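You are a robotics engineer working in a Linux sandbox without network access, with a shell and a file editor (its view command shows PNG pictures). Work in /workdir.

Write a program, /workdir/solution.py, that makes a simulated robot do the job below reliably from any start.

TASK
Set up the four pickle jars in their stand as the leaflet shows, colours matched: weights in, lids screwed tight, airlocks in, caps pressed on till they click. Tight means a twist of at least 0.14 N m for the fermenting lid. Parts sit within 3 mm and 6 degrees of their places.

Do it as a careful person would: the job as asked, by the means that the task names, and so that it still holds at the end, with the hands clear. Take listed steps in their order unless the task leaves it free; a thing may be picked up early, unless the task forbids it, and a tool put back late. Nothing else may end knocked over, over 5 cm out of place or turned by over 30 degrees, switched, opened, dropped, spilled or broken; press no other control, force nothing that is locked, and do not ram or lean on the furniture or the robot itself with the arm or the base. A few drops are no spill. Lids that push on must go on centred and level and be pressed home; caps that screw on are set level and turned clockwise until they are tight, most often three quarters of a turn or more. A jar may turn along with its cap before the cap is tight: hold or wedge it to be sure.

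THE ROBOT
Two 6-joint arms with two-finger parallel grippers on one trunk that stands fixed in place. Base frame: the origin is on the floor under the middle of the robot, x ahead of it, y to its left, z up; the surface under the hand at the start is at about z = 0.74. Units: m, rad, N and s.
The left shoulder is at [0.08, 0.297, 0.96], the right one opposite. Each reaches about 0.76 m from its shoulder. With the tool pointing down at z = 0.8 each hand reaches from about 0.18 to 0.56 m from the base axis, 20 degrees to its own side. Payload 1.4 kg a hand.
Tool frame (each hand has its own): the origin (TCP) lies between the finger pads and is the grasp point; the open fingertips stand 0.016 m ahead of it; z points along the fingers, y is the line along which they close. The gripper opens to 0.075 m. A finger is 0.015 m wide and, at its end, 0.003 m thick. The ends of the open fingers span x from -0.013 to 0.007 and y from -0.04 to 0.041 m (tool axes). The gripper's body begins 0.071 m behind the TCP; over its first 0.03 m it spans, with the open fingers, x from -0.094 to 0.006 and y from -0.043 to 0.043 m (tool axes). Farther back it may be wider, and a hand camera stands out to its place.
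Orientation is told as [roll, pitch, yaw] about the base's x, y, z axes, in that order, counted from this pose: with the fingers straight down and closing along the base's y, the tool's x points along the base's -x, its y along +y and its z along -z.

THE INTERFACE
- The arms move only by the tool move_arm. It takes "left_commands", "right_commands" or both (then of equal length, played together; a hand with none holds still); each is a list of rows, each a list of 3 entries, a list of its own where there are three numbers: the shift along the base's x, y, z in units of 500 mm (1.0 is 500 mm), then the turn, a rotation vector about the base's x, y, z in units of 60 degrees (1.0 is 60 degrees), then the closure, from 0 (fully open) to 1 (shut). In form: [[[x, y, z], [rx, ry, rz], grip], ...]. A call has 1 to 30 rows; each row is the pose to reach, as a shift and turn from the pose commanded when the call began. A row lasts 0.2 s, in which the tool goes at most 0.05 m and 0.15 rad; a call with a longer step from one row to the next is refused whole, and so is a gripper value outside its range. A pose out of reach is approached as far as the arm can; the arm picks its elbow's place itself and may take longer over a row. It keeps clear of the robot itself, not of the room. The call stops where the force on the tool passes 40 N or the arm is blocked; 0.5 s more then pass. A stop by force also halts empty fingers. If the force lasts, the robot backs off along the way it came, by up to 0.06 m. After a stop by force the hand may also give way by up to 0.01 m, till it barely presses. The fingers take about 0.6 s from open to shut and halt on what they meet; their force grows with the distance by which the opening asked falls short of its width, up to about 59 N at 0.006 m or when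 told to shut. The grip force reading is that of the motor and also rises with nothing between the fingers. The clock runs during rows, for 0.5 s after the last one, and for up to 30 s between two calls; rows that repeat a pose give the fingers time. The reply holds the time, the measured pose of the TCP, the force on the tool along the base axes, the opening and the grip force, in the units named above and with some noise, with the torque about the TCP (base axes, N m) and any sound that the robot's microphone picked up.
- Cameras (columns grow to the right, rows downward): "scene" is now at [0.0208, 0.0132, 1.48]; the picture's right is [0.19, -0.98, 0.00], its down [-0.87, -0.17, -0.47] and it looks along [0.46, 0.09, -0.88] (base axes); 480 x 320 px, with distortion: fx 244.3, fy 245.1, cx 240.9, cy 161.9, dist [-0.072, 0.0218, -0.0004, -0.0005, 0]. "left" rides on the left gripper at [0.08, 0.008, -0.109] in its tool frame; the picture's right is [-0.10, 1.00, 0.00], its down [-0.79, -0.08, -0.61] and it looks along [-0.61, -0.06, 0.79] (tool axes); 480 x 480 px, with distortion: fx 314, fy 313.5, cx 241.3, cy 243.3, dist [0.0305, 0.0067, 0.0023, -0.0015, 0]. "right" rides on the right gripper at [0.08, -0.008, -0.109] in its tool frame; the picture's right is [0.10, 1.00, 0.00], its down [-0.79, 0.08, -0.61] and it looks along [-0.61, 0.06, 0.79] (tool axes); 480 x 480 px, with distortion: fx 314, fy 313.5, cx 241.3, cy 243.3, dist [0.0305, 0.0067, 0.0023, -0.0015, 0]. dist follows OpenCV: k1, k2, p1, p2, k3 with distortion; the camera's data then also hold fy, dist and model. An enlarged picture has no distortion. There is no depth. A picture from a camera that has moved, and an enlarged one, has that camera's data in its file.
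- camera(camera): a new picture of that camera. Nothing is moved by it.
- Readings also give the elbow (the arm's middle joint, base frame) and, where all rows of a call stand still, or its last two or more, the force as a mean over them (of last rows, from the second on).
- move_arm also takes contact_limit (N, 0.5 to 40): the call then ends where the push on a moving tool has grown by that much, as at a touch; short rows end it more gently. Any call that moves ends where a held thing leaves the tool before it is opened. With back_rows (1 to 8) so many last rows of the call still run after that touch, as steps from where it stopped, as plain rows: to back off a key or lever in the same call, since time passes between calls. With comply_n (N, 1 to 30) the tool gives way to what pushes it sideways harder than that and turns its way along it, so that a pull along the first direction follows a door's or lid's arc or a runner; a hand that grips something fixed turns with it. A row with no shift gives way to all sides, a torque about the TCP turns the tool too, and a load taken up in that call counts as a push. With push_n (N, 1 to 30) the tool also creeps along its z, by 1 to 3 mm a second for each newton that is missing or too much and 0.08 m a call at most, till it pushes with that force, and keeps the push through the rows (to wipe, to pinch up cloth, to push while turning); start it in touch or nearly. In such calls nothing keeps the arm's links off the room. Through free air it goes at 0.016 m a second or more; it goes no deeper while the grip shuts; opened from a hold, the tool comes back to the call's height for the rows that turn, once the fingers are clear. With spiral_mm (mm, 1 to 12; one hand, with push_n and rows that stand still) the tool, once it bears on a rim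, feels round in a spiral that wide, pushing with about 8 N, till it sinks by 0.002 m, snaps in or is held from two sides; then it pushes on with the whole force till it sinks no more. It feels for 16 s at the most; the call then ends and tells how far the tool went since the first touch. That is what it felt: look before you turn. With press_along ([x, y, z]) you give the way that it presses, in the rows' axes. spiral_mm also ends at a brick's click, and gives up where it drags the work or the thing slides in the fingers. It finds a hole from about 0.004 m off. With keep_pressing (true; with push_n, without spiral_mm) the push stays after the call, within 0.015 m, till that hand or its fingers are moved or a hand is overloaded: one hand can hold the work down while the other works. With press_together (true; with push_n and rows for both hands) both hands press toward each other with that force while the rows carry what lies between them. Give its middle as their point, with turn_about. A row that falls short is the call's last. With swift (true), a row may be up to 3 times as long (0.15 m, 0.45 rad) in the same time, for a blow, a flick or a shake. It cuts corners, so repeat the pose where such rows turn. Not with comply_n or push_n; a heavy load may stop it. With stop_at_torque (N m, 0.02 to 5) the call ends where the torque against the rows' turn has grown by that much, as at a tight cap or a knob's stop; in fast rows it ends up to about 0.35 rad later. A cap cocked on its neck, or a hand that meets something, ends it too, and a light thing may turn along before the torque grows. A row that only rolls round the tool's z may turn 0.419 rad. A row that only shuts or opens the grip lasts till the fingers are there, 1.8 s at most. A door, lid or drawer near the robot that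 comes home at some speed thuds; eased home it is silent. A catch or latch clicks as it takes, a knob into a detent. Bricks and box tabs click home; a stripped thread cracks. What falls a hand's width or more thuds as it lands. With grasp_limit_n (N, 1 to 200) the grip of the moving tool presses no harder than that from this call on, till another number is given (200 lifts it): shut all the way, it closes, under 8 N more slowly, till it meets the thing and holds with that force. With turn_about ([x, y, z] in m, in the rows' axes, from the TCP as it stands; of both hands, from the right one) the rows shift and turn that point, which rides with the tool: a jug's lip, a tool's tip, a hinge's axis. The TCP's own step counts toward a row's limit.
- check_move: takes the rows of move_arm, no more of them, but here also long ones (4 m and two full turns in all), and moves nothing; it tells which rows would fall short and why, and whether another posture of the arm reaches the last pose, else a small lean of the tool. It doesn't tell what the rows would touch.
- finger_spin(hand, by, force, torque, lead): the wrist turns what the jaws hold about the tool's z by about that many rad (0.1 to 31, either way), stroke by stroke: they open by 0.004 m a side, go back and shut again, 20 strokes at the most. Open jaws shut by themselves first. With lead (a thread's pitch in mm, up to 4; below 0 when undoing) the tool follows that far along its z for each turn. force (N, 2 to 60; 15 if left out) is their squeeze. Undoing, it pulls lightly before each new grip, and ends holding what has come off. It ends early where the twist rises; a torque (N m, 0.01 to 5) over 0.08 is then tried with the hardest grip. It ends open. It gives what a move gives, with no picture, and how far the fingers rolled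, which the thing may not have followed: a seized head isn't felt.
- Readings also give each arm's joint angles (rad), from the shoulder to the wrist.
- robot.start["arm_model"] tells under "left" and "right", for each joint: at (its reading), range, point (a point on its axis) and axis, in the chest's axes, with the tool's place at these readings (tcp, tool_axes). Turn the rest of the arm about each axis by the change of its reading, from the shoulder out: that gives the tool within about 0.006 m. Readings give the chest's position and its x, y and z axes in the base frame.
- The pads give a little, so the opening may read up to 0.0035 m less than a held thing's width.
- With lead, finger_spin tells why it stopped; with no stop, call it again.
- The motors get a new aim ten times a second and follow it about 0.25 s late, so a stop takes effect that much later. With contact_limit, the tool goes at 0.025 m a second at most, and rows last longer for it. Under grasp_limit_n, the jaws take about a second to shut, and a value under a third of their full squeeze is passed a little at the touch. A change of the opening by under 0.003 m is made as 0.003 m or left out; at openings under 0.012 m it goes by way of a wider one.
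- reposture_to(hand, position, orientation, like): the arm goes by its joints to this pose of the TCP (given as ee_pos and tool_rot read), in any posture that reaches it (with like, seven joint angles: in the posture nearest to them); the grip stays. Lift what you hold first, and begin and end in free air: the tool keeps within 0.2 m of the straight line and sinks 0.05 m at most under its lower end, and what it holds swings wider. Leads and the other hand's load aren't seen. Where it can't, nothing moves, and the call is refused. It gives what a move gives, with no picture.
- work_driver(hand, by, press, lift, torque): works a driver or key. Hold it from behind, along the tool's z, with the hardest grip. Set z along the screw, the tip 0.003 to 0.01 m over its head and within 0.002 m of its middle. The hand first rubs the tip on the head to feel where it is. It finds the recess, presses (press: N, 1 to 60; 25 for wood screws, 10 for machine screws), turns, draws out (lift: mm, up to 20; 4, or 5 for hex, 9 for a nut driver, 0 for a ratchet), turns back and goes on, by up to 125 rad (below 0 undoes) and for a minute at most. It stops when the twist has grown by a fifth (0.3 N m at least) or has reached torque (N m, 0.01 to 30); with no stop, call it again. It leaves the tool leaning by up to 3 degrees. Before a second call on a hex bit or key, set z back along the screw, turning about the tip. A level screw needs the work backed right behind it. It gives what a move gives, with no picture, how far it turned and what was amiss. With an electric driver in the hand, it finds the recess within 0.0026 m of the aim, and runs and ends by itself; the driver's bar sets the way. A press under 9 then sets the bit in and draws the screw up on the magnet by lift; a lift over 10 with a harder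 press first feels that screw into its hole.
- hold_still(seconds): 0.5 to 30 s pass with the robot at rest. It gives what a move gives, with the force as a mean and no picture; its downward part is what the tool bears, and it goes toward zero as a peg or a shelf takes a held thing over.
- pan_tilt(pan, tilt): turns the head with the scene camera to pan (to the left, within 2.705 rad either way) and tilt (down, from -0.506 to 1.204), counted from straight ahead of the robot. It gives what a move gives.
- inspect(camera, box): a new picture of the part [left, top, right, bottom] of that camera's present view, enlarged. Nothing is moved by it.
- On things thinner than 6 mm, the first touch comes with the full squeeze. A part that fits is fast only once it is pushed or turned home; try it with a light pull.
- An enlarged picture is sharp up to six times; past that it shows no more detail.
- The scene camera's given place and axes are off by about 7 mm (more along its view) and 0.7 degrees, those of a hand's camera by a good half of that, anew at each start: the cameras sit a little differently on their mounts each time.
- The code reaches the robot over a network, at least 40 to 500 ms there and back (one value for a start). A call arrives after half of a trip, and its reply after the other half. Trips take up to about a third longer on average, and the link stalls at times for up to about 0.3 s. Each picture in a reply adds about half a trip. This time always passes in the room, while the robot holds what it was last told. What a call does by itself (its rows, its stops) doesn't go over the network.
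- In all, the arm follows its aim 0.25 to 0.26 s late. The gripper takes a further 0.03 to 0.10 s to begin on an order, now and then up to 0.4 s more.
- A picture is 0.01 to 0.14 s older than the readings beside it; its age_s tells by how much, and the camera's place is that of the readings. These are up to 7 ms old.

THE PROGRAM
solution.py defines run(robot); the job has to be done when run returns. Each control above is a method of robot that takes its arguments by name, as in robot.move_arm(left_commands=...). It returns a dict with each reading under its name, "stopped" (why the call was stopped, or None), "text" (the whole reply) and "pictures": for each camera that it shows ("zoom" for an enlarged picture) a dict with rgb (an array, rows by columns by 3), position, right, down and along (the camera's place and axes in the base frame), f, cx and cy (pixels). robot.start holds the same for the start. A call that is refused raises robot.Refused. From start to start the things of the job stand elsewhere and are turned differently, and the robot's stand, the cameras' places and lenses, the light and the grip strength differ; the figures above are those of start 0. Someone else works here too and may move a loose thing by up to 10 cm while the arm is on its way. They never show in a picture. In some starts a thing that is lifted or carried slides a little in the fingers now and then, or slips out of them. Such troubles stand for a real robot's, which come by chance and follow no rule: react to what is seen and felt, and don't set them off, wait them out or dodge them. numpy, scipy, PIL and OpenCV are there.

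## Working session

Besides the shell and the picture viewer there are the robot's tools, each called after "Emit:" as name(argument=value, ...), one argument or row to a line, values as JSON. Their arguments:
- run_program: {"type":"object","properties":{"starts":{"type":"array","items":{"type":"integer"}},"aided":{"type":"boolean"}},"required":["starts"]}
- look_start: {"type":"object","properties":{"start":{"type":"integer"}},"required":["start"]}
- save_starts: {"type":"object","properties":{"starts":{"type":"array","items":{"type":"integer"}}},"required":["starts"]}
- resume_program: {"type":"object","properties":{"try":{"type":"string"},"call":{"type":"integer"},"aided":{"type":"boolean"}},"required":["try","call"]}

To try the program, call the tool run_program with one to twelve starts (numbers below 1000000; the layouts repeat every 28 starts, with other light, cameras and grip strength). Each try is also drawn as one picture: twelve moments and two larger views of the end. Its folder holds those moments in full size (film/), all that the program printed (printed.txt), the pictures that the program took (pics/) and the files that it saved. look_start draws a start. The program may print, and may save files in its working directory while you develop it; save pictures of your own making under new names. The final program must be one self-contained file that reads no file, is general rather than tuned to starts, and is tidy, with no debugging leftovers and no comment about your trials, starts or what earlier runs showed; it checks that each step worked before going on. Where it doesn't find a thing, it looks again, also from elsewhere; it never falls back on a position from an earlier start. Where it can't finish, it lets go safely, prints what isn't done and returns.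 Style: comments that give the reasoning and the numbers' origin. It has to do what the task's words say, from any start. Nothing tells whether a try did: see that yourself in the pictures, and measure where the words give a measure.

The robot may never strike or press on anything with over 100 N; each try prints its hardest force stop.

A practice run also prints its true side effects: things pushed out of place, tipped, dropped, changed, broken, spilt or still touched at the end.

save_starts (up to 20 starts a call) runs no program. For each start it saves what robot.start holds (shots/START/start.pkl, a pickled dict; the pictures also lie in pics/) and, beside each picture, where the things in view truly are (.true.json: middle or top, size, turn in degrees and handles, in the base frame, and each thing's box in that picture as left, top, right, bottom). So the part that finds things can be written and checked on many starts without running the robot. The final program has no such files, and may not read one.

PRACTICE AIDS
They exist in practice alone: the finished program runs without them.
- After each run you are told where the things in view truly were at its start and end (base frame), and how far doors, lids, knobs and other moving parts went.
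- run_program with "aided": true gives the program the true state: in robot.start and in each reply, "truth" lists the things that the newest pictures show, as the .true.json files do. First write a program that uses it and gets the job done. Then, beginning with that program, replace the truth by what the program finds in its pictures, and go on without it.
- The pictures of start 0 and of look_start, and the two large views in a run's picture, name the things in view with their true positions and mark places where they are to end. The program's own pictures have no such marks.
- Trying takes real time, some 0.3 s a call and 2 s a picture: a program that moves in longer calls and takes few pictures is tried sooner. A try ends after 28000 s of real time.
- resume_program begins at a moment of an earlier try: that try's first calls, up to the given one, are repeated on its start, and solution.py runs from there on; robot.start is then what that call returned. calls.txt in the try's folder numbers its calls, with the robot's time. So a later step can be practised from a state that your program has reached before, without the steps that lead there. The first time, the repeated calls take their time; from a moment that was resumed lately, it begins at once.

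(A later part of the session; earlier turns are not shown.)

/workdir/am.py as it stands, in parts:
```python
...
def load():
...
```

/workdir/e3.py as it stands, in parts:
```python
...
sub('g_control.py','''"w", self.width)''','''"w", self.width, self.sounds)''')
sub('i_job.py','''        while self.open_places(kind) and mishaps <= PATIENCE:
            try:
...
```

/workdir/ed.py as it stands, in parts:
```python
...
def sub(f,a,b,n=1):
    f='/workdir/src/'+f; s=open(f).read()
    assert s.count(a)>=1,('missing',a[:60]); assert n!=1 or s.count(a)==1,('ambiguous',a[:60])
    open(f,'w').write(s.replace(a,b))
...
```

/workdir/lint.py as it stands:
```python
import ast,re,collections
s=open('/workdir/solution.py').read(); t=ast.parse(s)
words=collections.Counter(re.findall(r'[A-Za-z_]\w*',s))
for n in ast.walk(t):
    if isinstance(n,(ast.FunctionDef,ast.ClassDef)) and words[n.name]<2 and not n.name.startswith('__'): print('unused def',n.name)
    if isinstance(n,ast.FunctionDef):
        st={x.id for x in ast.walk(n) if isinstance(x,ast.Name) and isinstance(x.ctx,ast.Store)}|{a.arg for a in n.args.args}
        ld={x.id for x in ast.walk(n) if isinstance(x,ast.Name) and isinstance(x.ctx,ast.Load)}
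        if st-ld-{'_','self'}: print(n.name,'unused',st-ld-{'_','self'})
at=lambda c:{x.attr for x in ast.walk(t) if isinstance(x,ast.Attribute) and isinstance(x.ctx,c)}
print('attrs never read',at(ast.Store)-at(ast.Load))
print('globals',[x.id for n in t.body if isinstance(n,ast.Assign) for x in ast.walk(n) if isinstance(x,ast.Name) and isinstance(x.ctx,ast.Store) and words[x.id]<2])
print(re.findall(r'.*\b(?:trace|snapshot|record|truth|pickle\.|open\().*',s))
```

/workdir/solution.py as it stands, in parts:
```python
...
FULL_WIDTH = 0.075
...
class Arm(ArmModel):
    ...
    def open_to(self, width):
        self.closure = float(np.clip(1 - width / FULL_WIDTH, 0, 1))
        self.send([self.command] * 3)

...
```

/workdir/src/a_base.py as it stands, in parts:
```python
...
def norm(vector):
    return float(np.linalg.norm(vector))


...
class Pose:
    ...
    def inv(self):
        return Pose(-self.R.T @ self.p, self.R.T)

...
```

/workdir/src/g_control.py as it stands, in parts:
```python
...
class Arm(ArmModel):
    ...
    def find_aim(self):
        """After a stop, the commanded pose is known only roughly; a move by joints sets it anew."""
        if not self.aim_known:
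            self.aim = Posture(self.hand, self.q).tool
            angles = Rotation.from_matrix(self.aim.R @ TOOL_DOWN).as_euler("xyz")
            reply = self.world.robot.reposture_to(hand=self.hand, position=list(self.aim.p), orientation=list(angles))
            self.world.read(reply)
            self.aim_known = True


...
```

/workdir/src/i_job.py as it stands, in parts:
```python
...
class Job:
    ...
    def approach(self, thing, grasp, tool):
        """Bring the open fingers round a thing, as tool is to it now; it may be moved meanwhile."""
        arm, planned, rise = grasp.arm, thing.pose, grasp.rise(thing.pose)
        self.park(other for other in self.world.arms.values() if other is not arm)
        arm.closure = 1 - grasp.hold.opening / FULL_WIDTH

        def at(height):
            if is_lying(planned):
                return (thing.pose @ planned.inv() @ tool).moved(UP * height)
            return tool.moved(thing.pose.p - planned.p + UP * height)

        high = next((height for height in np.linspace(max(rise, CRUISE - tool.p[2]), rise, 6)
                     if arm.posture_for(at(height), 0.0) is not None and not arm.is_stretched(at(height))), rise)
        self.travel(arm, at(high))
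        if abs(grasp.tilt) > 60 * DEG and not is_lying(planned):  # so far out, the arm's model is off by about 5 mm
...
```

```bash
cd /workdir && python3 - <<'E'
from ed import *
sub('i_job.py','''        arm.closure = 1 - grasp.hold.opening / FULL_WIDTH

        def at(height):''','''        arm.open_to(grasp.hold.opening)

        def at(height):''')
E
timeout 500 python3 mc.py 0 6 7 | cut -c1-230; python3 mk.py final && python3 lint.py | head -2 && awk 'length>121' solution.py | wc -l && rm -rf src_045 && cp -r src src_045 && cp solution.py tmp/solution_045.py
```

```text
L7 s0 jR10 jL30 jL30 jR40 wL15 wL15 wL-10* wL15 wL-10* wL25 lL20 sL10 lR15 sR10 lL10 sL10 lR35 sL10 aL15 aL15 aL20 aL30 cL15 sL15 cR15 sR15 cR15 sR20 cR25 sL20 | 508 3931 47s
L7 s1 jR10 jL20 jL30 jR40 wL15 wL10 wR-10* wR15 wL-20* wL10 lL20 sL10 lR25 sR10 lL10 sL10 lL35 sL10 aL10 aL10 aL20 aL30 cL10 sL15 cR15 sR15 cR20 sR25 cR25 sL15 | 508 3960 47s
L7 s2 jR10 jL20 jL30 jR30 wL10 wL10 wL-20* wL15 wL-20* wL20 lL10 sL10 lR15 sR10 lL15 sL10 lR35 sL10 aL10 aL15 aL20 aL30 cL15 sL15 cR15 sR15 cR15 sR20 cR25 sL15 | 511 3992 48s
L7 s3 jR10 jL30 jR30 jL30 wL15 wL15 wL-20* wL15 wR57* wR10 lR15 sR10 lL20 sL10 lL10 sL10 lR30 sL10 aL10 aL10 aL20 aL30 cL15 sL15 cR15 sR15 cR15 sR20 cR20 sL20 | 513 4056 48s
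L7 s4 jR10 jL20 jL30 jR30 wL10 wL10 wL-20* wL15 wL-10* wL25 lL10 sL10 lR15 sR10 lL20 sL10 lR35 sL10 aL10 aL10 aL20 aL30 cL15 sL15 cR15 sR15 cR15 sR20 cR25 sL15 | 508 3973 46s
L7 s5 jR10 jL30 jL30 jR40 wL15 wL10 wL-20* wL15 wL-20* wL25 lL10 sL10 lL20 sL10 lR10 sR10 lR35 sL10 aL15 aL15 aL20 aL30 cL15 sL15 cR10 sR15 cR20 sR20 cR25 sL20 | 504 3852 49s
attrs never read set()
globals []
0
```

Emit:
run_program(
  starts=[324,325,326,327,328,329,330,331,332,333,334,335],
  aided=false,
)

```text
start 324: the program ran to its end; ended at 1687 s after 987 calls; force stops 0; side effects: none; picture: runs/045_start324/film.png
truly, at the start (base frame, m): pickle stand middle [0.469, -0.01, 0.753], turned -90.0 degrees; pickling weight middle [0.282, 0.413, 0.751], turned 46.0 degrees; airlock middle [0.581, 0.483, 0.777], turned 0.0 degrees; fermenting radish jar middle [0.585, 0.154, 0.787], turned -149.0 degrees; pickling weight middle [0.302, -0.025, 0.751], turned 61.0 degrees; airlock middle [0.356, 0.427, 0.777], turned -105.0 degrees; fermenting carrot jar middle [0.301, -0.318, 0.787], turned 127.0 degrees; pickling weight middle [0.308, 0.345, 0.751], turned -88.0 degrees; airlock middle [0.321, 0.165, 0.777], turned -58.0 degrees; fermenting beetroot jar middle [0.492, 0.418, 0.787], turned 164.0 degrees; pickling weight middle [0.479, 0.297, 0.751], turned 133.0 degrees; airlock middle [0.717, 0.334, 0.777], turned 0.0 degrees; fermenting lid middle [0.599, -0.005, 0.753], turned 93.0 degrees; airlock cap middle [0.58, -0.126, 0.746], turned 172.0 degrees; fermenting lid middle [0.327, -0.132, 0.753], turned -168.0 degrees; airlock cap middle [0.451, -0.289, 0.746], turned -104.0 degrees
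truly, at the end (base frame, m): pickle stand middle [0.469, -0.01, 0.753], turned -90.0 degrees; fermenting cabbage jar middle [0.474, 0.126, 0.798], turned -163.0 degrees; pickling weight middle [0.474, -0.056, 0.832], turned -99.0 degrees; airlock middle [0.474, -0.055, 0.884], turned -60.0 degrees; fermenting radish jar middle [0.474, 0.036, 0.798], turned 131.0 degrees; pickling weight middle [0.473, -0.144, 0.832], turned 2.0 degrees; airlock middle [0.474, 0.036, 0.884], turned -163.0 degrees; fermenting carrot jar middle [0.474, -0.055, 0.798], turned 113.0 degrees; pickling weight middle [0.474, 0.037, 0.832], turned 164.0 degrees; airlock middle [0.474, 0.126, 0.884], turned -54.0 degrees; fermenting beetroot jar middle [0.474, -0.145, 0.798], turned 50.0 degrees; pickling weight middle [0.474, 0.125, 0.832], turned 63.0 degrees; airlock middle [0.473, -0.145, 0.884], turned -57.0 degrees; fermenting lid middle [0.474, 0.126, 0.846], turned -28.0 degrees; airlock cap middle [0.474, 0.126, 0.919], turned 138.0 degrees; fermenting lid middle [0.474, 0.036, 0.846], turned 71.0 degrees
the green lid is not where it should be; looking again
All four jars are set up.

start 325: the program ran to its end; ended at 1998 s after 1166 calls; force stops 0; side effects: none; picture: runs/045_start325/film.png
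truly, at the start (base frame, m): pickle stand middle [0.547, -0.019, 0.753], turned -107.0 degrees; fermenting cabbage jar middle [0.55, -0.481, 0.787], turned -60.0 degrees; pickling weight middle [0.398, 0.227, 0.751], turned 47.0 degrees; pickling weight middle [0.463, 0.351, 0.751], turned 180.0 degrees; airlock middle [0.523, 0.325, 0.777], turned -142.0 degrees; fermenting carrot jar middle [0.4, -0.352, 0.787], turned 175.0 degrees; pickling weight middle [0.28, 0.209, 0.751], turned 158.0 degrees; airlock middle [0.466, 0.5, 0.777], turned 53.0 degrees; fermenting beetroot jar middle [0.291, 0.305, 0.787], turned 55.0 degrees; pickling weight middle [0.381, 0.136, 0.751], turned 4.0 degrees; airlock middle [0.752, 0.292, 0.777], turned 12.0 degrees; fermenting lid middle [0.321, 0.031, 0.753], turned -5.0 degrees; airlock cap middle [0.512, -0.354, 0.746], turned 22.0 degrees; fermenting lid middle [0.648, -0.276, 0.753], turned 115.0 degrees; airlock cap middle [0.452, -0.435, 0.746], turned 67.0 degrees; fermenting lid middle [0.305, 0.13, 0.753], turned 177.0 degrees
truly, at the end (base frame, m): pickle stand middle [0.547, -0.019, 0.753], turned -107.0 degrees; fermenting cabbage jar middle [0.593, 0.108, 0.798], turned -172.0 degrees; pickling weight middle [0.592, 0.109, 0.832], turned -133.0 degrees; airlock middle [0.565, 0.023, 0.884], turned 48.0 degrees; fermenting radish jar middle [0.565, 0.023, 0.798], turned 92.0 degrees; pickling weight middle [0.567, 0.023, 0.832], turned 49.0 degrees; airlock middle [0.539, -0.063, 0.884], turned -180.0 degrees; fermenting carrot jar middle [0.539, -0.064, 0.798], turned 174.0 degrees; pickling weight middle [0.538, -0.065, 0.832], turned 83.0 degrees; airlock middle [0.593, 0.108, 0.884], turned 10.0 degrees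; fermenting beetroot jar middle [0.512, -0.15, 0.798], turned -15.0 degrees; pickling weight middle [0.51, -0.15, 0.832], turned -55.0 degrees; airlock middle [0.512, -0.15, 0.884], turned -14.0 degrees; fermenting lid middle [0.593, 0.108, 0.846], turned 111.0 degrees; airlock cap middle [0.565, 0.023, 0.919], turned 58.0 degrees; fermenting lid middle [0.565, 0.023, 0.846], turned -42.0 degrees
stopped in row 6 (left hand): the arm was blocked (hand on something outside); the commanded pose is now the measured one; looking again
stopped in row 6 (left hand): the arm was blocked; the commanded pose is now the measured one; looking again
stopped in row 9 (left hand): the arm was blocked; the commanded pose is now the measured one; looking again
All four jars are set up.

start 326: the program ran to its end; ended at 1456 s after 959 calls; force stops 0; side effects: none; picture: runs/045_start326/film.png
truly, at the start (base frame, m): pickle stand middle [0.395, -0.045, 0.753], turned -86.0 degrees; fermenting cabbage jar middle [0.253, -0.374, 0.787], turned -171.0 degrees; pickling weight middle [0.377, 0.346, 0.751], turned 104.0 degrees; airlock middle [0.458, 0.394, 0.777], turned -26.0 degrees; fermenting radish jar middle [0.604, 0.282, 0.787], turned 16.0 degrees; pickling weight middle [0.246, 0.349, 0.751], turned -161.0 degrees; airlock middle [0.522, 0.084, 0.777], turned 115.0 degrees; fermenting carrot jar middle [0.497, -0.423, 0.787], turned 131.0 degrees; pickling weight middle [0.259, 0.425, 0.751], turned -25.0 degrees; airlock middle [0.559, -0.031, 0.777], turned -129.0 degrees; fermenting beetroot jar middle [0.346, 0.208, 0.787], turned 170.0 degrees; pickling weight middle [0.256, 0.206, 0.751], turned 137.0 degrees; fermenting lid middle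 [0.208, -0.175, 0.753], turned -5.0 degrees; airlock cap middle [0.526, -0.18, 0.746], turned 69.0 degrees; fermenting lid middle [0.262, -0.285, 0.753], turned -81.0 degrees; airlock cap middle [0.446, -0.287, 0.746], turned 171.0 degrees
truly, at the end (base frame, m): pickle stand middle [0.395, -0.045, 0.753], turned -86.0 degrees; fermenting cabbage jar middle [0.391, 0.091, 0.798], turned -144.0 degrees; pickling weight middle [0.391, 0.09, 0.832], turned 27.0 degrees; airlock middle [0.391, 0.091, 0.884], turned -72.0 degrees; fermenting radish jar middle [0.397, 0.001, 0.798], turned -64.0 degrees; airlock middle [0.397, 0.001, 0.884], turned 104.0 degrees; fermenting carrot jar middle [0.403, -0.089, 0.798], turned 151.0 degrees; airlock middle [0.408, -0.179, 0.884], turned -152.0 degrees; fermenting beetroot jar middle [0.408, -0.179, 0.798], turned 126.0 degrees; pickling weight middle [0.396, 0.001, 0.832], turned 122.0 degrees; airlock middle [0.402, -0.089, 0.884], turned -179.0 degrees; fermenting lid middle [0.391, 0.091, 0.846], turned -132.0 degrees; airlock cap middle [0.391, 0.091, 0.919], turned 90.0 degrees; fermenting lid middle [0.397, 0.001, 0.846], turned 147.0 degrees; airlock cap middle [0.397, 0.001, 0.919], turned -158.0 degrees; fermenting lid middle [0.403, -0.089, 0.846], turned -80.0 degrees
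All four jars are set up.

start 327: the program ran to its end; ended at 1588 s after 966 calls; force stops 0; side effects: none; picture: runs/045_start327/film.png
truly, at the start (base frame, m): pickle stand middle [0.46, -0.015, 0.753], turned -91.0 degrees; fermenting cabbage jar middle [0.574, -0.203, 0.787], turned 120.0 degrees; pickling weight middle [0.289, 0.185, 0.751], turned 99.0 degrees; airlock middle [0.676, 0.326, 0.777], turned 86.0 degrees; fermenting radish jar middle [0.491, 0.377, 0.787], turned -59.0 degrees; pickling weight middle [0.286, 0.282, 0.751], turned -88.0 degrees; airlock middle [0.66, 0.455, 0.777], turned -180.0 degrees; fermenting carrot jar middle [0.235, -0.21, 0.787], turned -107.0 degrees; airlock middle [0.641, 0.064, 0.777], turned -10.0 degrees; fermenting beetroot jar middle [0.415, 0.277, 0.787], turned -58.0 degrees; pickling weight middle [0.335, 0.099, 0.751], turned -175.0 degrees; airlock middle [0.266, 0.125, 0.777], turned -171.0 degrees; fermenting lid middle [0.305, 0.02, 0.753], turned -6.0 degrees; airlock cap middle [0.641, -0.074, 0.746], turned 147.0 degrees; fermenting lid middle [0.342, -0.185, 0.753], turned -95.0 degrees; airlock cap middle [0.36, -0.315, 0.746], turned -16.0 degrees
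truly, at the end (base frame, m): pickle stand middle [0.459, -0.016, 0.753], turned -91.0 degrees; fermenting cabbage jar middle [0.467, 0.119, 0.798], turned 115.0 degrees; pickling weight middle [0.461, -0.151, 0.832], turned -13.0 degrees; airlock middle [0.466, 0.029, 0.884], turned 48.0 degrees; fermenting radish jar middle [0.466, 0.029, 0.798], turned -155.0 degrees; pickling weight middle [0.465, 0.03, 0.832], turned -125.0 degrees; airlock middle [0.463, -0.06, 0.884], turned 119.0 degrees; fermenting carrot jar middle [0.463, -0.06, 0.798], turned -114.0 degrees; airlock middle [0.462, -0.151, 0.884], turned -28.0 degrees; fermenting beetroot jar middle [0.462, -0.151, 0.798], turned 171.0 degrees; pickling weight middle [0.467, 0.118, 0.832], turned 160.0 degrees; airlock middle [0.467, 0.119, 0.884], turned -145.0 degrees; fermenting lid middle [0.467, 0.119, 0.846], turned -116.0 degrees; airlock cap middle [0.466, 0.029, 0.919], turned 150.0 degrees; fermenting lid middle [0.466, 0.029, 0.846], turned 150.0 degrees; airlock cap middle [0.462, -0.151, 0.919], turned 5.0 degrees
All four jars are set up.

start 328: the program ran to its end; ended at 2054 s after 1185 calls; force stops 0; side effects: none; picture: runs/045_start328/film.png
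truly, at the start (base frame, m): pickle stand middle [0.57, -0.01, 0.753], turned -90.0 degrees; fermenting cabbage jar middle [0.693, -0.243, 0.787], turned 137.0 degrees; pickling weight middle [0.442, 0.043, 0.751], turned 143.0 degrees; airlock middle [0.42, 0.39, 0.777], turned -148.0 degrees; fermenting radish jar middle [0.494, 0.433, 0.787], turned -26.0 degrees; pickling weight middle [0.411, 0.478, 0.751], turned 128.0 degrees; airlock middle [0.567, 0.302, 0.777], turned 171.0 degrees; fermenting carrot jar middle [0.584, -0.393, 0.787], turned 159.0 degrees; airlock middle [0.719, 0.207, 0.777], turned 3.0 degrees; fermenting beetroot jar middle [0.441, 0.309, 0.787], turned -73.0 degrees; pickling weight middle [0.383, 0.168, 0.751], turned 76.0 degrees; airlock middle [0.538, 0.234, 0.777], turned -95.0 degrees; fermenting lid middle [0.688, -0.049, 0.753], turned -40.0 degrees; airlock cap middle [0.46, -0.191, 0.746], turned 70.0 degrees; fermenting lid middle [0.502, -0.288, 0.753], turned -169.0 degrees; airlock cap middle [0.426, -0.422, 0.746], turned 144.0 degrees
truly, at the end (base frame, m): pickle stand middle [0.568, -0.009, 0.753], turned -91.0 degrees; fermenting cabbage jar middle [0.575, 0.126, 0.798], turned 39.0 degrees; pickling weight middle [0.577, 0.126, 0.832], turned 62.0 degrees; airlock middle [0.575, 0.126, 0.884], turned 178.0 degrees; fermenting radish jar middle [0.574, 0.036, 0.798], turned -114.0 degrees; pickling weight middle [0.571, -0.053, 0.832], turned -15.0 degrees; airlock middle [0.573, -0.053, 0.884], turned 135.0 degrees; fermenting carrot jar middle [0.573, -0.054, 0.798], turned 116.0 degrees; airlock middle [0.572, -0.144, 0.884], turned -30.0 degrees; fermenting beetroot jar middle [0.572, -0.144, 0.798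], turned -123.0 degrees; pickling weight middle [0.573, 0.036, 0.832], turned 34.0 degrees; airlock middle [0.574, 0.036, 0.884], turned -113.0 degrees; fermenting lid middle [0.575, 0.126, 0.846], turned 157.0 degrees; airlock cap middle [0.573, -0.053, 0.919], turned 79.0 degrees; fermenting lid middle [0.574, 0.036, 0.846], turned 101.0 degrees; airlock cap middle [0.572, -0.144, 0.919], turned -180.0 degrees
the yellow lid is not where it should be; looking again
stopped in row 6 (left hand): the arm was blocked; the commanded pose is now the measured one; looking again
All four jars are set up.

start 329: the program ran to its end; ended at 1756 s after 996 calls; force stops 0; side effects: none; picture: runs/045_start329/film.png
truly, at the start (base frame, m): pickle stand middle [0.478, -0.015, 0.753], turned -89.0 degrees; fermenting cabbage jar middle [0.34, -0.256, 0.787], turned -102.0 degrees; pickling weight middle [0.282, 0.386, 0.751], turned -6.0 degrees; airlock middle [0.486, 0.377, 0.777], turned -64.0 degrees; fermenting radish jar middle [0.596, 0.073, 0.787], turned 22.0 degrees; pickling weight middle [0.261, 0.161, 0.751], turned 127.0 degrees; fermenting carrot jar middle [0.462, -0.498, 0.787], turned -93.0 degrees; pickling weight middle [0.367, 0.444, 0.751], turned -120.0 degrees; airlock middle [0.265, 0.06, 0.777], turned 154.0 degrees; fermenting beetroot jar middle [0.484, 0.252, 0.787], turned -179.0 degrees; pickling weight middle [0.347, 0.312, 0.751], turned 50.0 degrees; airlock middle [0.639, 0.334, 0.755], turned 96.0 degrees; fermenting lid middle [0.599, -0.041, 0.753], turned -85.0 degrees; airlock cap middle [0.432, -0.27, 0.746], turned 61.0 degrees; fermenting lid middle [0.307, -0.103, 0.753], turned -4.0 degrees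; airlock cap middle [0.512, -0.383, 0.746], turned 5.0 degrees
truly, at the end (base frame, m): pickle stand middle [0.478, -0.015, 0.753], turned -89.0 degrees; fermenting cabbage jar middle [0.48, 0.121, 0.798], turned -106.0 degrees; pickling weight middle [0.483, -0.059, 0.832], turned -161.0 degrees; airlock middle [0.48, 0.122, 0.884], turned -98.0 degrees; fermenting radish jar middle [0.483, 0.031, 0.798], turned -58.0 degrees; pickling weight middle [0.485, -0.151, 0.832], turned 47.0 degrees; airlock middle [0.482, 0.031, 0.884], turned -56.0 degrees; fermenting carrot jar middle [0.484, -0.06, 0.798], turned -90.0 degrees; airlock middle [0.485, -0.15, 0.884], turned 114.0 degrees; fermenting beetroot jar middle [0.485, -0.15, 0.798], turned 94.0 degrees; pickling weight middle [0.48, 0.12, 0.832], turned -25.0 degrees; airlock middle [0.483, -0.06, 0.884], turned 138.0 degrees; fermenting lid middle [0.48, 0.121, 0.846], turned 158.0 degrees; airlock cap middle [0.483, -0.06, 0.919], turned 89.0 degrees; fermenting lid middle [0.483, 0.031, 0.846], turned -147.0 degrees; airlock cap middle [0.482, 0.031, 0.919], turned 50.0 degrees
All four jars are set up.

start 330: the program ran to its end; ended at 1850 s after 1010 calls; force stops 0; side effects: none; picture: runs/045_start330/film.png
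truly, at the start (base frame, m): pickle stand middle [0.461, 0.036, 0.753], turned -88.0 degrees; fermenting cabbage jar middle [0.468, -0.418, 0.787], turned 85.0 degrees; pickling weight middle [0.749, 0.335, 0.751], turned -122.0 degrees; airlock middle [0.652, 0.549, 0.777], turned 144.0 degrees; fermenting radish jar middle [0.4, 0.522, 0.787], turned -116.0 degrees; pickling weight middle [0.339, 0.378, 0.751], turned -103.0 degrees; airlock middle [0.505, 0.373, 0.777], turned 30.0 degrees; fermenting carrot jar middle [0.395, -0.279, 0.787], turned -8.0 degrees; pickling weight middle [0.461, 0.286, 0.751], turned -57.0 degrees; airlock middle [0.712, 0.399, 0.777], turned -74.0 degrees; fermenting beetroot jar middle [0.336, 0.045, 0.787], turned 159.0 degrees; pickling weight middle [0.319, 0.168, 0.751], turned 90.0 degrees; airlock middle [0.582, 0.226, 0.777], turned 152.0 degrees; fermenting lid middle [0.585, 0.123, 0.753], turned -155.0 degrees; airlock cap middle [0.34, -0.197, 0.746], turned -5.0 degrees; fermenting lid middle [0.357, -0.406, 0.753], turned -99.0 degrees
truly, at the end (base frame, m): pickle stand middle [0.461, 0.036, 0.753], turned -88.0 degrees; fermenting cabbage jar middle [0.46, 0.172, 0.798], turned 131.0 degrees; pickling weight middle [0.47, -0.098, 0.832], turned 124.0 degrees; airlock middle [0.468, -0.008, 0.884], turned 84.0 degrees; fermenting radish jar middle [0.464, 0.082, 0.798], turned 152.0 degrees; pickling weight middle [0.459, 0.171, 0.832], turned -165.0 degrees; airlock middle [0.46, 0.172, 0.884], turned -1.0 degrees; fermenting carrot jar middle [0.468, -0.008, 0.798], turned -67.0 degrees; airlock middle [0.47, -0.099, 0.884], turned -133.0 degrees; fermenting beetroot jar middle [0.471, -0.099, 0.798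], turned 86.0 degrees; pickling weight middle [0.462, 0.082, 0.832], turned 56.0 degrees; airlock middle [0.464, 0.082, 0.884], turned 133.0 degrees; fermenting lid middle [0.46, 0.172, 0.846], turned 87.0 degrees; airlock cap middle [0.47, -0.099, 0.919], turned 1.0 degrees; fermenting lid middle [0.464, 0.082, 0.846], turned -144.0 degrees; airlock cap middle [0.468, -0.008, 0.919], turned -174.0 degrees
All four jars are set up.

start 331: the program ran to its end; ended at 1824 s after 1074 calls; force stops 0; side effects: none; picture: runs/045_start331/film.png
truly, at the start (base frame, m): pickle stand middle [0.519, -0.01, 0.753], turned -90.0 degrees; fermenting cabbage jar middle [0.635, 0.004, 0.787], turned 66.0 degrees; pickling weight middle [0.306, 0.049, 0.751], turned -61.0 degrees; airlock middle [0.58, 0.218, 0.755], turned -51.0 degrees; fermenting radish jar middle [0.418, 0.3, 0.787], turned 161.0 degrees; pickling weight middle [0.717, 0.382, 0.751], turned -42.0 degrees; airlock middle [0.44, 0.38, 0.777], turned -49.0 degrees; pickling weight middle [0.541, 0.462, 0.751], turned -78.0 degrees; airlock middle [0.64, 0.144, 0.777], turned 148.0 degrees; fermenting beetroot jar middle [0.513, 0.27, 0.787], turned -55.0 degrees; pickling weight middle [0.416, 0.149, 0.751], turned 125.0 degrees; airlock middle [0.341, 0.193, 0.777], turned -167.0 degrees; fermenting lid middle [0.403, 0.045, 0.753], turned -135.0 degrees; airlock cap middle [0.624, -0.21, 0.746], turned -27.0 degrees; fermenting lid middle [0.384, -0.194, 0.753], turned 145.0 degrees; airlock cap middle [0.566, -0.376, 0.746], turned -68.0 degrees
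truly, at the end (base frame, m): pickle stand middle [0.52, -0.011, 0.753], turned -90.0 degrees; fermenting cabbage jar middle [0.526, 0.124, 0.798], turned 39.0 degrees; pickling weight middle [0.525, -0.146, 0.832], turned 169.0 degrees; airlock middle [0.525, -0.146, 0.884], turned 94.0 degrees; fermenting radish jar middle [0.526, 0.035, 0.798], turned 47.0 degrees; airlock middle [0.526, 0.035, 0.884], turned -89.0 degrees; fermenting carrot jar middle [0.525, -0.055, 0.798], turned -6.0 degrees; airlock middle [0.525, -0.055, 0.884], turned 130.0 degrees; fermenting beetroot jar middle [0.525, -0.146, 0.798], turned 159.0 degrees; pickling weight middle [0.525, 0.037, 0.832], turned 34.0 degrees; airlock middle [0.527, 0.124, 0.884], turned -165.0 degrees; fermenting lid middle [0.526, 0.124, 0.846], turned 101.0 degrees; airlock cap middle [0.527, 0.124, 0.919], turned 6.0 degrees; fermenting lid middle [0.526, 0.035, 0.846], turned 8.0 degrees; airlock cap middle [0.526, 0.035, 0.919], turned -24.0 degrees; fermenting lid middle [0.525, -0.055, 0.846], turned -96.0 degrees
All four jars are set up.

start 332: the program ran to its end; ended at 1441 s after 920 calls; force stops 0; side effects: none; picture: runs/045_start332/film.png
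truly, at the start (base frame, m): pickle stand middle [0.42, -0.06, 0.753], turned -90.0 degrees; fermenting cabbage jar middle [0.383, -0.342, 0.787], turned 133.0 degrees; pickling weight middle [0.213, -0.009, 0.751], turned 121.0 degrees; airlock middle [0.322, 0.214, 0.777], turned -78.0 degrees; fermenting radish jar middle [0.527, 0.457, 0.787], turned 2.0 degrees; pickling weight middle [0.324, 0.05, 0.751], turned 64.0 degrees; airlock middle [0.317, 0.405, 0.777], turned -10.0 degrees; fermenting carrot jar middle [0.312, -0.219, 0.787], turned -97.0 degrees; pickling weight middle [0.241, 0.302, 0.751], turned -33.0 degrees; airlock middle [0.589, 0.163, 0.777], turned -26.0 degrees; fermenting beetroot jar middle [0.41, 0.37, 0.787], turned 6.0 degrees; pickling weight middle [0.409, 0.26, 0.751], turned -65.0 degrees; airlock middle [0.618, 0.363, 0.777], turned -5.0 degrees; fermenting lid middle [0.537, 0.061, 0.753], turned 10.0 degrees; airlock cap middle [0.259, -0.301, 0.746], turned 109.0 degrees; fermenting lid middle [0.411, -0.498, 0.753], turned 15.0 degrees
truly, at the end (base frame, m): pickle stand middle [0.419, -0.06, 0.753], turned -90.0 degrees; fermenting cabbage jar middle [0.425, 0.076, 0.798], turned 133.0 degrees; airlock middle [0.425, 0.076, 0.884], turned -91.0 degrees; fermenting radish jar middle [0.425, -0.014, 0.798], turned -135.0 degrees; pickling weight middle [0.424, -0.196, 0.832], turned -7.0 degrees; airlock middle [0.424, -0.014, 0.884], turned -83.0 degrees; fermenting carrot jar middle [0.425, -0.106, 0.798], turned 172.0 degrees; airlock middle [0.425, -0.105, 0.884], turned -59.0 degrees; fermenting beetroot jar middle [0.424, -0.195, 0.798], turned -120.0 degrees; pickling weight middle [0.424, 0.075, 0.832],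 turned -150.0 degrees; airlock middle [0.424, -0.196, 0.884], turned -70.0 degrees; fermenting lid middle [0.425, 0.076, 0.846], turned -138.0 degrees; airlock cap middle [0.424, -0.014, 0.919], turned 88.0 degrees; fermenting lid middle [0.425, -0.014, 0.846], turned -59.0 degrees; airlock cap middle [0.424, -0.196, 0.919], turned 135.0 degrees; fermenting lid middle [0.425, -0.106, 0.846], turned 49.0 degrees
All four jars are set up.

start 333: the program ran to its end; ended at 1722 s after 996 calls; force stops 0; side effects: none; picture: runs/045_start333/film.png
truly, at the start (base frame, m): pickle stand middle [0.466, -0.111, 0.753], turned -91.0 degrees; fermenting cabbage jar middle [0.353, -0.347, 0.787], turned -13.0 degrees; pickling weight middle [0.503, 0.371, 0.751], turned -59.0 degrees; airlock middle [0.595, 0.079, 0.777], turned 109.0 degrees; fermenting radish jar middle [0.666, 0.307, 0.787], turned 115.0 degrees; pickling weight middle [0.683, 0.215, 0.751], turned -109.0 degrees; airlock middle [0.281, 0.041, 0.777], turned 25.0 degrees; fermenting carrot jar middle [0.677, -0.482, 0.787], turned -70.0 degrees; pickling weight middle [0.35, 0.277, 0.751], turned 41.0 degrees; airlock middle [0.437, 0.377, 0.777], turned -135.0 degrees; fermenting beetroot jar middle [0.458, 0.277, 0.787], turned 113.0 degrees; pickling weight middle [0.502, 0.165, 0.751], turned -20.0 degrees; airlock middle [0.345, -0.06, 0.777], turned 26.0 degrees; fermenting lid middle [0.572, -0.157, 0.753], turned -163.0 degrees; airlock cap middle [0.342, -0.487, 0.746], turned 40.0 degrees; fermenting lid middle [0.587, -0.257, 0.753], turned 82.0 degrees
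truly, at the end (base frame, m): pickle stand middle [0.472, -0.109, 0.753], turned -89.0 degrees; fermenting cabbage jar middle [0.475, 0.026, 0.798], turned -61.0 degrees; pickling weight middle [0.478, -0.243, 0.832], turned 146.0 degrees; airlock middle [0.477, -0.064, 0.884], turned 90.0 degrees; fermenting radish jar middle [0.477, -0.064, 0.798], turned -1.0 degrees; airlock middle [0.479, -0.244, 0.884], turned -24.0 degrees; fermenting carrot jar middle [0.478, -0.154, 0.798], turned -65.0 degrees; pickling weight middle [0.474, 0.027, 0.832], turned -82.0 degrees; airlock middle [0.475, 0.026, 0.884], turned 178.0 degrees; fermenting beetroot jar middle [0.479, -0.244, 0.798], turned 52.0 degrees; pickling weight middle [0.476, -0.063, 0.832], turned -104.0 degrees; airlock middle [0.477, -0.154, 0.884], turned 5.0 degrees; fermenting lid middle [0.475, 0.026, 0.846], turned 52.0 degrees; airlock cap middle [0.479, -0.244, 0.919], turned 74.0 degrees; fermenting lid middle [0.477, -0.064, 0.846], turned -58.0 degrees; airlock cap middle [0.477, -0.064, 0.919], turned -140.0 degrees
All four jars are set up.

start 334: the program ran to its end; ended at 1426 s after 976 calls; force stops 0; side effects: none; picture: runs/045_start334/film.png
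truly, at the start (base frame, m): pickle stand middle [0.459, 0.113, 0.753], turned -90.0 degrees; fermenting cabbage jar middle [0.418, -0.14, 0.787], turned -58.0 degrees; pickling weight middle [0.304, 0.509, 0.751], turned -84.0 degrees; airlock middle [0.632, 0.585, 0.777], turned 111.0 degrees; fermenting radish jar middle [0.599, 0.191, 0.787], turned -93.0 degrees; pickling weight middle [0.257, 0.16, 0.751], turned 42.0 degrees; airlock middle [0.705, 0.535, 0.777], turned -44.0 degrees; fermenting carrot jar middle [0.611, -0.218, 0.787], turned -73.0 degrees; pickling weight middle [0.464, 0.466, 0.751], turned 174.0 degrees; airlock middle [0.682, 0.389, 0.777], turned 109.0 degrees; fermenting beetroot jar middle [0.471, 0.58, 0.787], turned -5.0 degrees; pickling weight middle [0.301, 0.392, 0.751], turned -180.0 degrees; airlock middle [0.492, 0.37, 0.777], turned -101.0 degrees; fermenting lid middle [0.616, 0.101, 0.753], turned -156.0 degrees; airlock cap middle [0.557, -0.076, 0.746], turned -106.0 degrees; fermenting lid middle [0.243, 0.062, 0.753], turned 92.0 degrees
truly, at the end (base frame, m): pickle stand middle [0.459, 0.113, 0.753], turned -90.0 degrees; fermenting cabbage jar middle [0.464, 0.249, 0.798], turned -42.0 degrees; pickling weight middle [0.463, 0.249, 0.832], turned -159.0 degrees; airlock middle [0.463, 0.068, 0.884], turned 56.0 degrees; fermenting radish jar middle [0.464, 0.158, 0.798], turned -166.0 degrees; airlock middle [0.465, -0.023, 0.884], turned -99.0 degrees; fermenting carrot jar middle [0.464, 0.068, 0.798], turned -56.0 degrees; pickling weight middle [0.463, 0.16, 0.832], turned 72.0 degrees; airlock middle [0.463, 0.158, 0.884], turned 81.0 degrees; fermenting beetroot jar middle [0.465, -0.023, 0.798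], turned -153.0 degrees; pickling weight middle [0.462, 0.068, 0.832], turned 83.0 degrees; airlock middle [0.464, 0.248, 0.884], turned -118.0 degrees; fermenting lid middle [0.464, 0.249, 0.846], turned 125.0 degrees; airlock cap middle [0.463, 0.068, 0.919], turned -80.0 degrees; fermenting lid middle [0.464, 0.158, 0.846], turned -51.0 degrees; airlock cap middle [0.465, -0.023, 0.919], turned -173.0 degrees
the purple jar is not where it should be; looking again
All four jars are set up.

start 335: the program ran to its end; ended at 1629 s after 1015 calls; force stops 0; side effects: none; picture: runs/045_start335/film.png
truly, at the start (base frame, m): pickle stand middle [0.519, -0.126, 0.753], turned -90.0 degrees; pickling weight middle [0.293, 0.125, 0.751], turned 42.0 degrees; airlock middle [0.545, 0.261, 0.777], turned -17.0 degrees; fermenting radish jar middle [0.535, 0.325, 0.787], turned -88.0 degrees; pickling weight middle [0.691, 0.248, 0.751], turned 120.0 degrees; airlock middle [0.782, 0.215, 0.777], turned 139.0 degrees; pickling weight middle [0.508, 0.418, 0.751], turned 86.0 degrees; airlock middle [0.436, 0.259, 0.777], turned -136.0 degrees; fermenting beetroot jar middle [0.459, 0.189, 0.787], turned 80.0 degrees; pickling weight middle [0.344, 0.298, 0.751], turned 122.0 degrees; airlock middle [0.682, 0.074, 0.777], turned 120.0 degrees; fermenting lid middle [0.334, 0.013, 0.753], turned -180.0 degrees; fermenting lid middle [0.538, -0.391, 0.753], turned 144.0 degrees; airlock cap middle [0.643, -0.197, 0.746], turned -79.0 degrees; fermenting lid middle [0.646, -0.054, 0.753], turned 17.0 degrees; airlock cap middle [0.442, -0.369, 0.746], turned 114.0 degrees
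truly, at the end (base frame, m): pickle stand middle [0.519, -0.126, 0.753], turned -90.0 degrees; fermenting cabbage jar middle [0.525, 0.009, 0.798], turned -144.0 degrees; airlock middle [0.525, -0.081, 0.884], turned -53.0 degrees; fermenting radish jar middle [0.525, -0.081, 0.798], turned -167.0 degrees; airlock middle [0.524, -0.261, 0.884], turned 97.0 degrees; fermenting carrot jar middle [0.524, -0.171, 0.798], turned 165.0 degrees; pickling weight middle [0.523, -0.081, 0.832], turned -20.0 degrees; airlock middle [0.525, 0.009, 0.884], turned -162.0 degrees; fermenting beetroot jar middle [0.524, -0.261, 0.798], turned 0.0 degrees; pickling weight middle [0.526, 0.011, 0.832], turned -26.0 degrees; airlock middle [0.524, -0.171, 0.884], turned 84.0 degrees; fermenting lid middle [0.525, 0.009, 0.846], turned -25.0 degrees; airlock cap middle [0.525, -0.081, 0.919], turned -128.0 degrees; fermenting lid middle [0.525, -0.081, 0.846], turned 55.0 degrees; airlock cap middle [0.525, 0.009, 0.919], turned -100.0 degrees; fermenting lid middle [0.524, -0.171, 0.846], turned -114.0 degrees
All four jars are set up.
```

```bash
cd /workdir; ls runs/045_start325 runs/045_start325/film; ls runs/045_start325/pics | tail -4; head -c 1500 runs/045_start325/calls.txt; echo; grep -n -i -E 'block|stop' runs/045_start32[58]/calls.txt | cut -c1-260 | head
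```

```text
runs/045_start325:
calls.txt
film
film.png
pics
printed.txt
solution.py

runs/045_start325/film:
00_0s.png
01_62s.png
02_124s.png
03_198s.png
04_328s.png
05_459s.png
06_708s.png
07_931s.png
08_1152s.png
09_1418s.png
10_1658s.png
11_1998s.png
996_zoom.json
996_zoom.png
999_zoom.json
999_zoom.png
1 4.7 s move_arm
2 9.2 s move_arm
3 10.5 s pan_tilt
4 10.7 s camera
5 11.1 s inspect
6 11.4 s inspect
7 11.8 s inspect
8 12.1 s inspect
9 12.5 s inspect
10 12.8 s inspect
11 24.0 s move_arm
12 24.3 s inspect
13 27.3 s move_arm
14 27.5 s inspect
15 31.6 s move_arm
16 31.8 s inspect
17 35.6 s move_arm
18 35.8 s inspect
19 38.8 s move_arm
20 39.0 s inspect
21 43.6 s move_arm
22 43.8 s inspect
23 49.5 s move_arm
24 54.9 s move_arm
25 55.1 s inspect
26 58.1 s move_arm
27 58.3 s inspect
28 62.4 s move_arm
29 62.6 s inspect
30 66.5 s move_arm
31 66.7 s inspect
32 69.6 s move_arm
33 69.8 s inspect
34 74.2 s move_arm
35 74.4 s inspect
36 79.3 s move_arm
37 103.6 s move_arm
38 107.7 s move_arm
39 108.0 s inspect
40 108.4 s inspect
41 109.7 s move_arm
42 111.9 s move_arm
43 112.1 s inspect
44 115.0 s move_arm
45 116.7 s move_arm
46 117.0 s inspect
47 121.7 s move_arm
48 121.9 s inspect
49 122.3 s inspect
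50 124.0 s move_arm
51 124.2 s inspect
52 124.6 s inspect
53 125.9 s move_arm
54 127.0 s move_arm
55 128.2 s move_arm
56 129.3 s move_arm
57 130.4 s move_arm
58 131.7 s move_arm
59 132.8 s move_arm
60 134.9 s move_arm
61 136.7 s move_arm
62 138.0 s move_arm
63 139.6 s move_arm
64 142.2 s move_arm
65 142.4 s inspect
66 142.7 s inspect
67 144.6 s move_arm
68 150.2 s move_arm
69 150.4 s inspect
70 150.8 s inspect
71 152.0 s move_arm
72 154.2 s move_arm
73 154.4 s inspect
74 157.3 s move_arm
75 159.2 s move_arm
76 159.4 s inspect
77 166.4 s move_arm
78 167.7 s move_arm
79 167.9 s inspect
80
```

View /workdir/runs/045_start325/film.png

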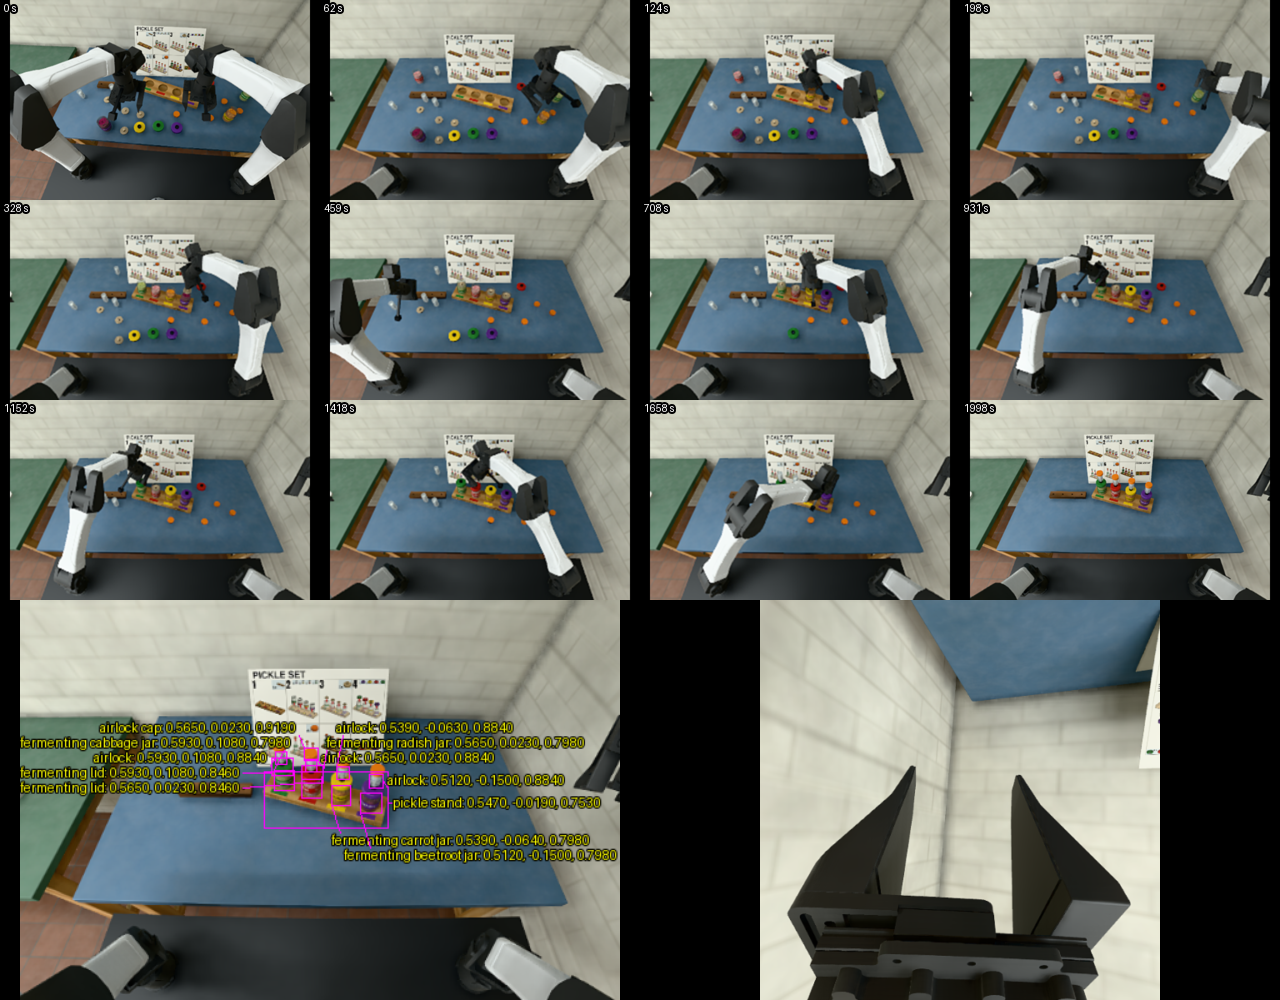

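```bash
cd /workdir && cat runs/045_start325/pics/999_zoom.json | head -c 700; echo; cat > endv.py <<'E'
"""endv.py RUN out start:x,y ... : the stand, re-projected from the last head tiles"""
import sys,glob,json,re,numpy as np,cv2
run,out=sys.argv[1:3]; ims=[]
for a in sys.argv[3:]:
    s,xy=a.split(':'); c=np.r_[[float(v) for v in xy.split(',')],0.845]
    fs=sorted(glob.glob(f'runs/{run}_start{s}/pics/*_zoom.json'),key=lambda f:int(re.findall(r'(\d+)_zoom',f)[0]))[-6:]
    W,H,F=520,330,820; img=np.zeros((H,W,3),np.uint8)
    for f in fs:
        d=json.load(open(f)); p=np.array(d['position']); R=np.array([d['right'],d['down'],d['along']])
        z=(c-p)/np.linalg.norm(c-p); x=np.cross(z,[0,0,1]); x/=np.linalg.norm(x); V=np.array([x,np.cross(z,x),z])
        k=np.linalg.norm(c-p)/0.42*W
        K=np.array([[d['f'],0,d['cx']],[0,d.get('fy',d['f']),d['cy']],[0,0,1]]); Kv=np.array([[k,0,W/2],[0,k,H/2],[0,0,1]])
        src=cv2.imread(f[:-4]+'png'); M=Kv@V@R.T@np.linalg.inv(K)
        m=cv2.warpPerspective(np.ones(src.shape[:2],np.uint8),M,(W,H),flags=cv2.INTER_NEAREST)>0
        img[m]=cv2.warpPerspective(src,M,(W,H),flags=cv2.INTER_CUBIC,borderMode=cv2.BORDER_REPLICATE)[m]
    cv2.putText(img,s,(5,22),0,0.8,(0,0,255),2); ims.append(img)
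while len(ims)%3: ims.append(ims[0]*0)
cv2.imwrite(out,np.vstack([np.hstack(ims[i:i+3]) for i in range(0,len(ims),3)]))
E
python3 endv.py 045 /tmp/end.png 324:0.469,-0.01 325:0.547,-0.019 326:0.395,-0.045 327:0.459,-0.016 328:0.568,-0.009 329:0.478,-0.015 330:0.461,0.036 331:0.52,-0.011 332:0.419,-0.06 333:0.472,-0.109 334:0.459,0.113 335:0.519,-0.126; for s in 325 328; do cat runs/045_start$s/printed.txt; awk '{print}' runs/045_start$s/calls.txt | grep -v -E 'move_arm$|inspect$' | tr '\n' ';'; echo; done
```

```text
{"position": [0.3108, 0.033, 0.8016], "right": [0.7269, 0.6856, 0.0387], "down": [0.2073, -0.2728, 0.9395], "along": [0.6546, -0.6749, -0.3405], "f": 319.5, "cx": 240.4, "cy": 244.2, "age_s": 0.029}
stopped in row 6 (left hand): the arm was blocked (hand on something outside); the commanded pose is now the measured one; looking again
stopped in row 6 (left hand): the arm was blocked; the commanded pose is now the measured one; looking again
stopped in row 9 (left hand): the arm was blocked; the commanded pose is now the measured one; looking again
All four jars are set up.
3 10.5 s pan_tilt;4 10.7 s camera;567 1003.0 s hold_still;571 1009.5 s reposture_to;593 1049.9 s hold_still;597 1055.6 s reposture_to;758 1385.7 s hold_still;762 1391.7 s reposture_to;
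the yellow lid is not where it should be; looking again
stopped in row 6 (left hand): the arm was blocked; the commanded pose is now the measured one; looking again
All four jars are set up.
3 9.6 s pan_tilt;4 9.8 s camera;68 155.9 s hold_still;280 479.5 s hold_still;313 530.9 s hold_still;315 535.2 s hold_still;317 539.5 s hold_still;319 543.8 s hold_still;321 548.1 s hold_still;323 552.5 s hold_still;325 556.8 s hold_still;327 561.1 s hold_still;329 565.4 s hold_still;476 831.5 s hold_still;571 1019.1 s hold_still;575 1024.8 s reposture_to;1129 1954.2 s hold_still;1131 1958.6 s hold_still;1133 1962.9 s hold_still;1135 1967.2 s hold_still;1137 1971.6 s hold_still;1139 1975.9 s hold_still;1141 1980.2 s hold_still;1143 1984.5 s hold_still;1145 1989.0 s hold_still;
```

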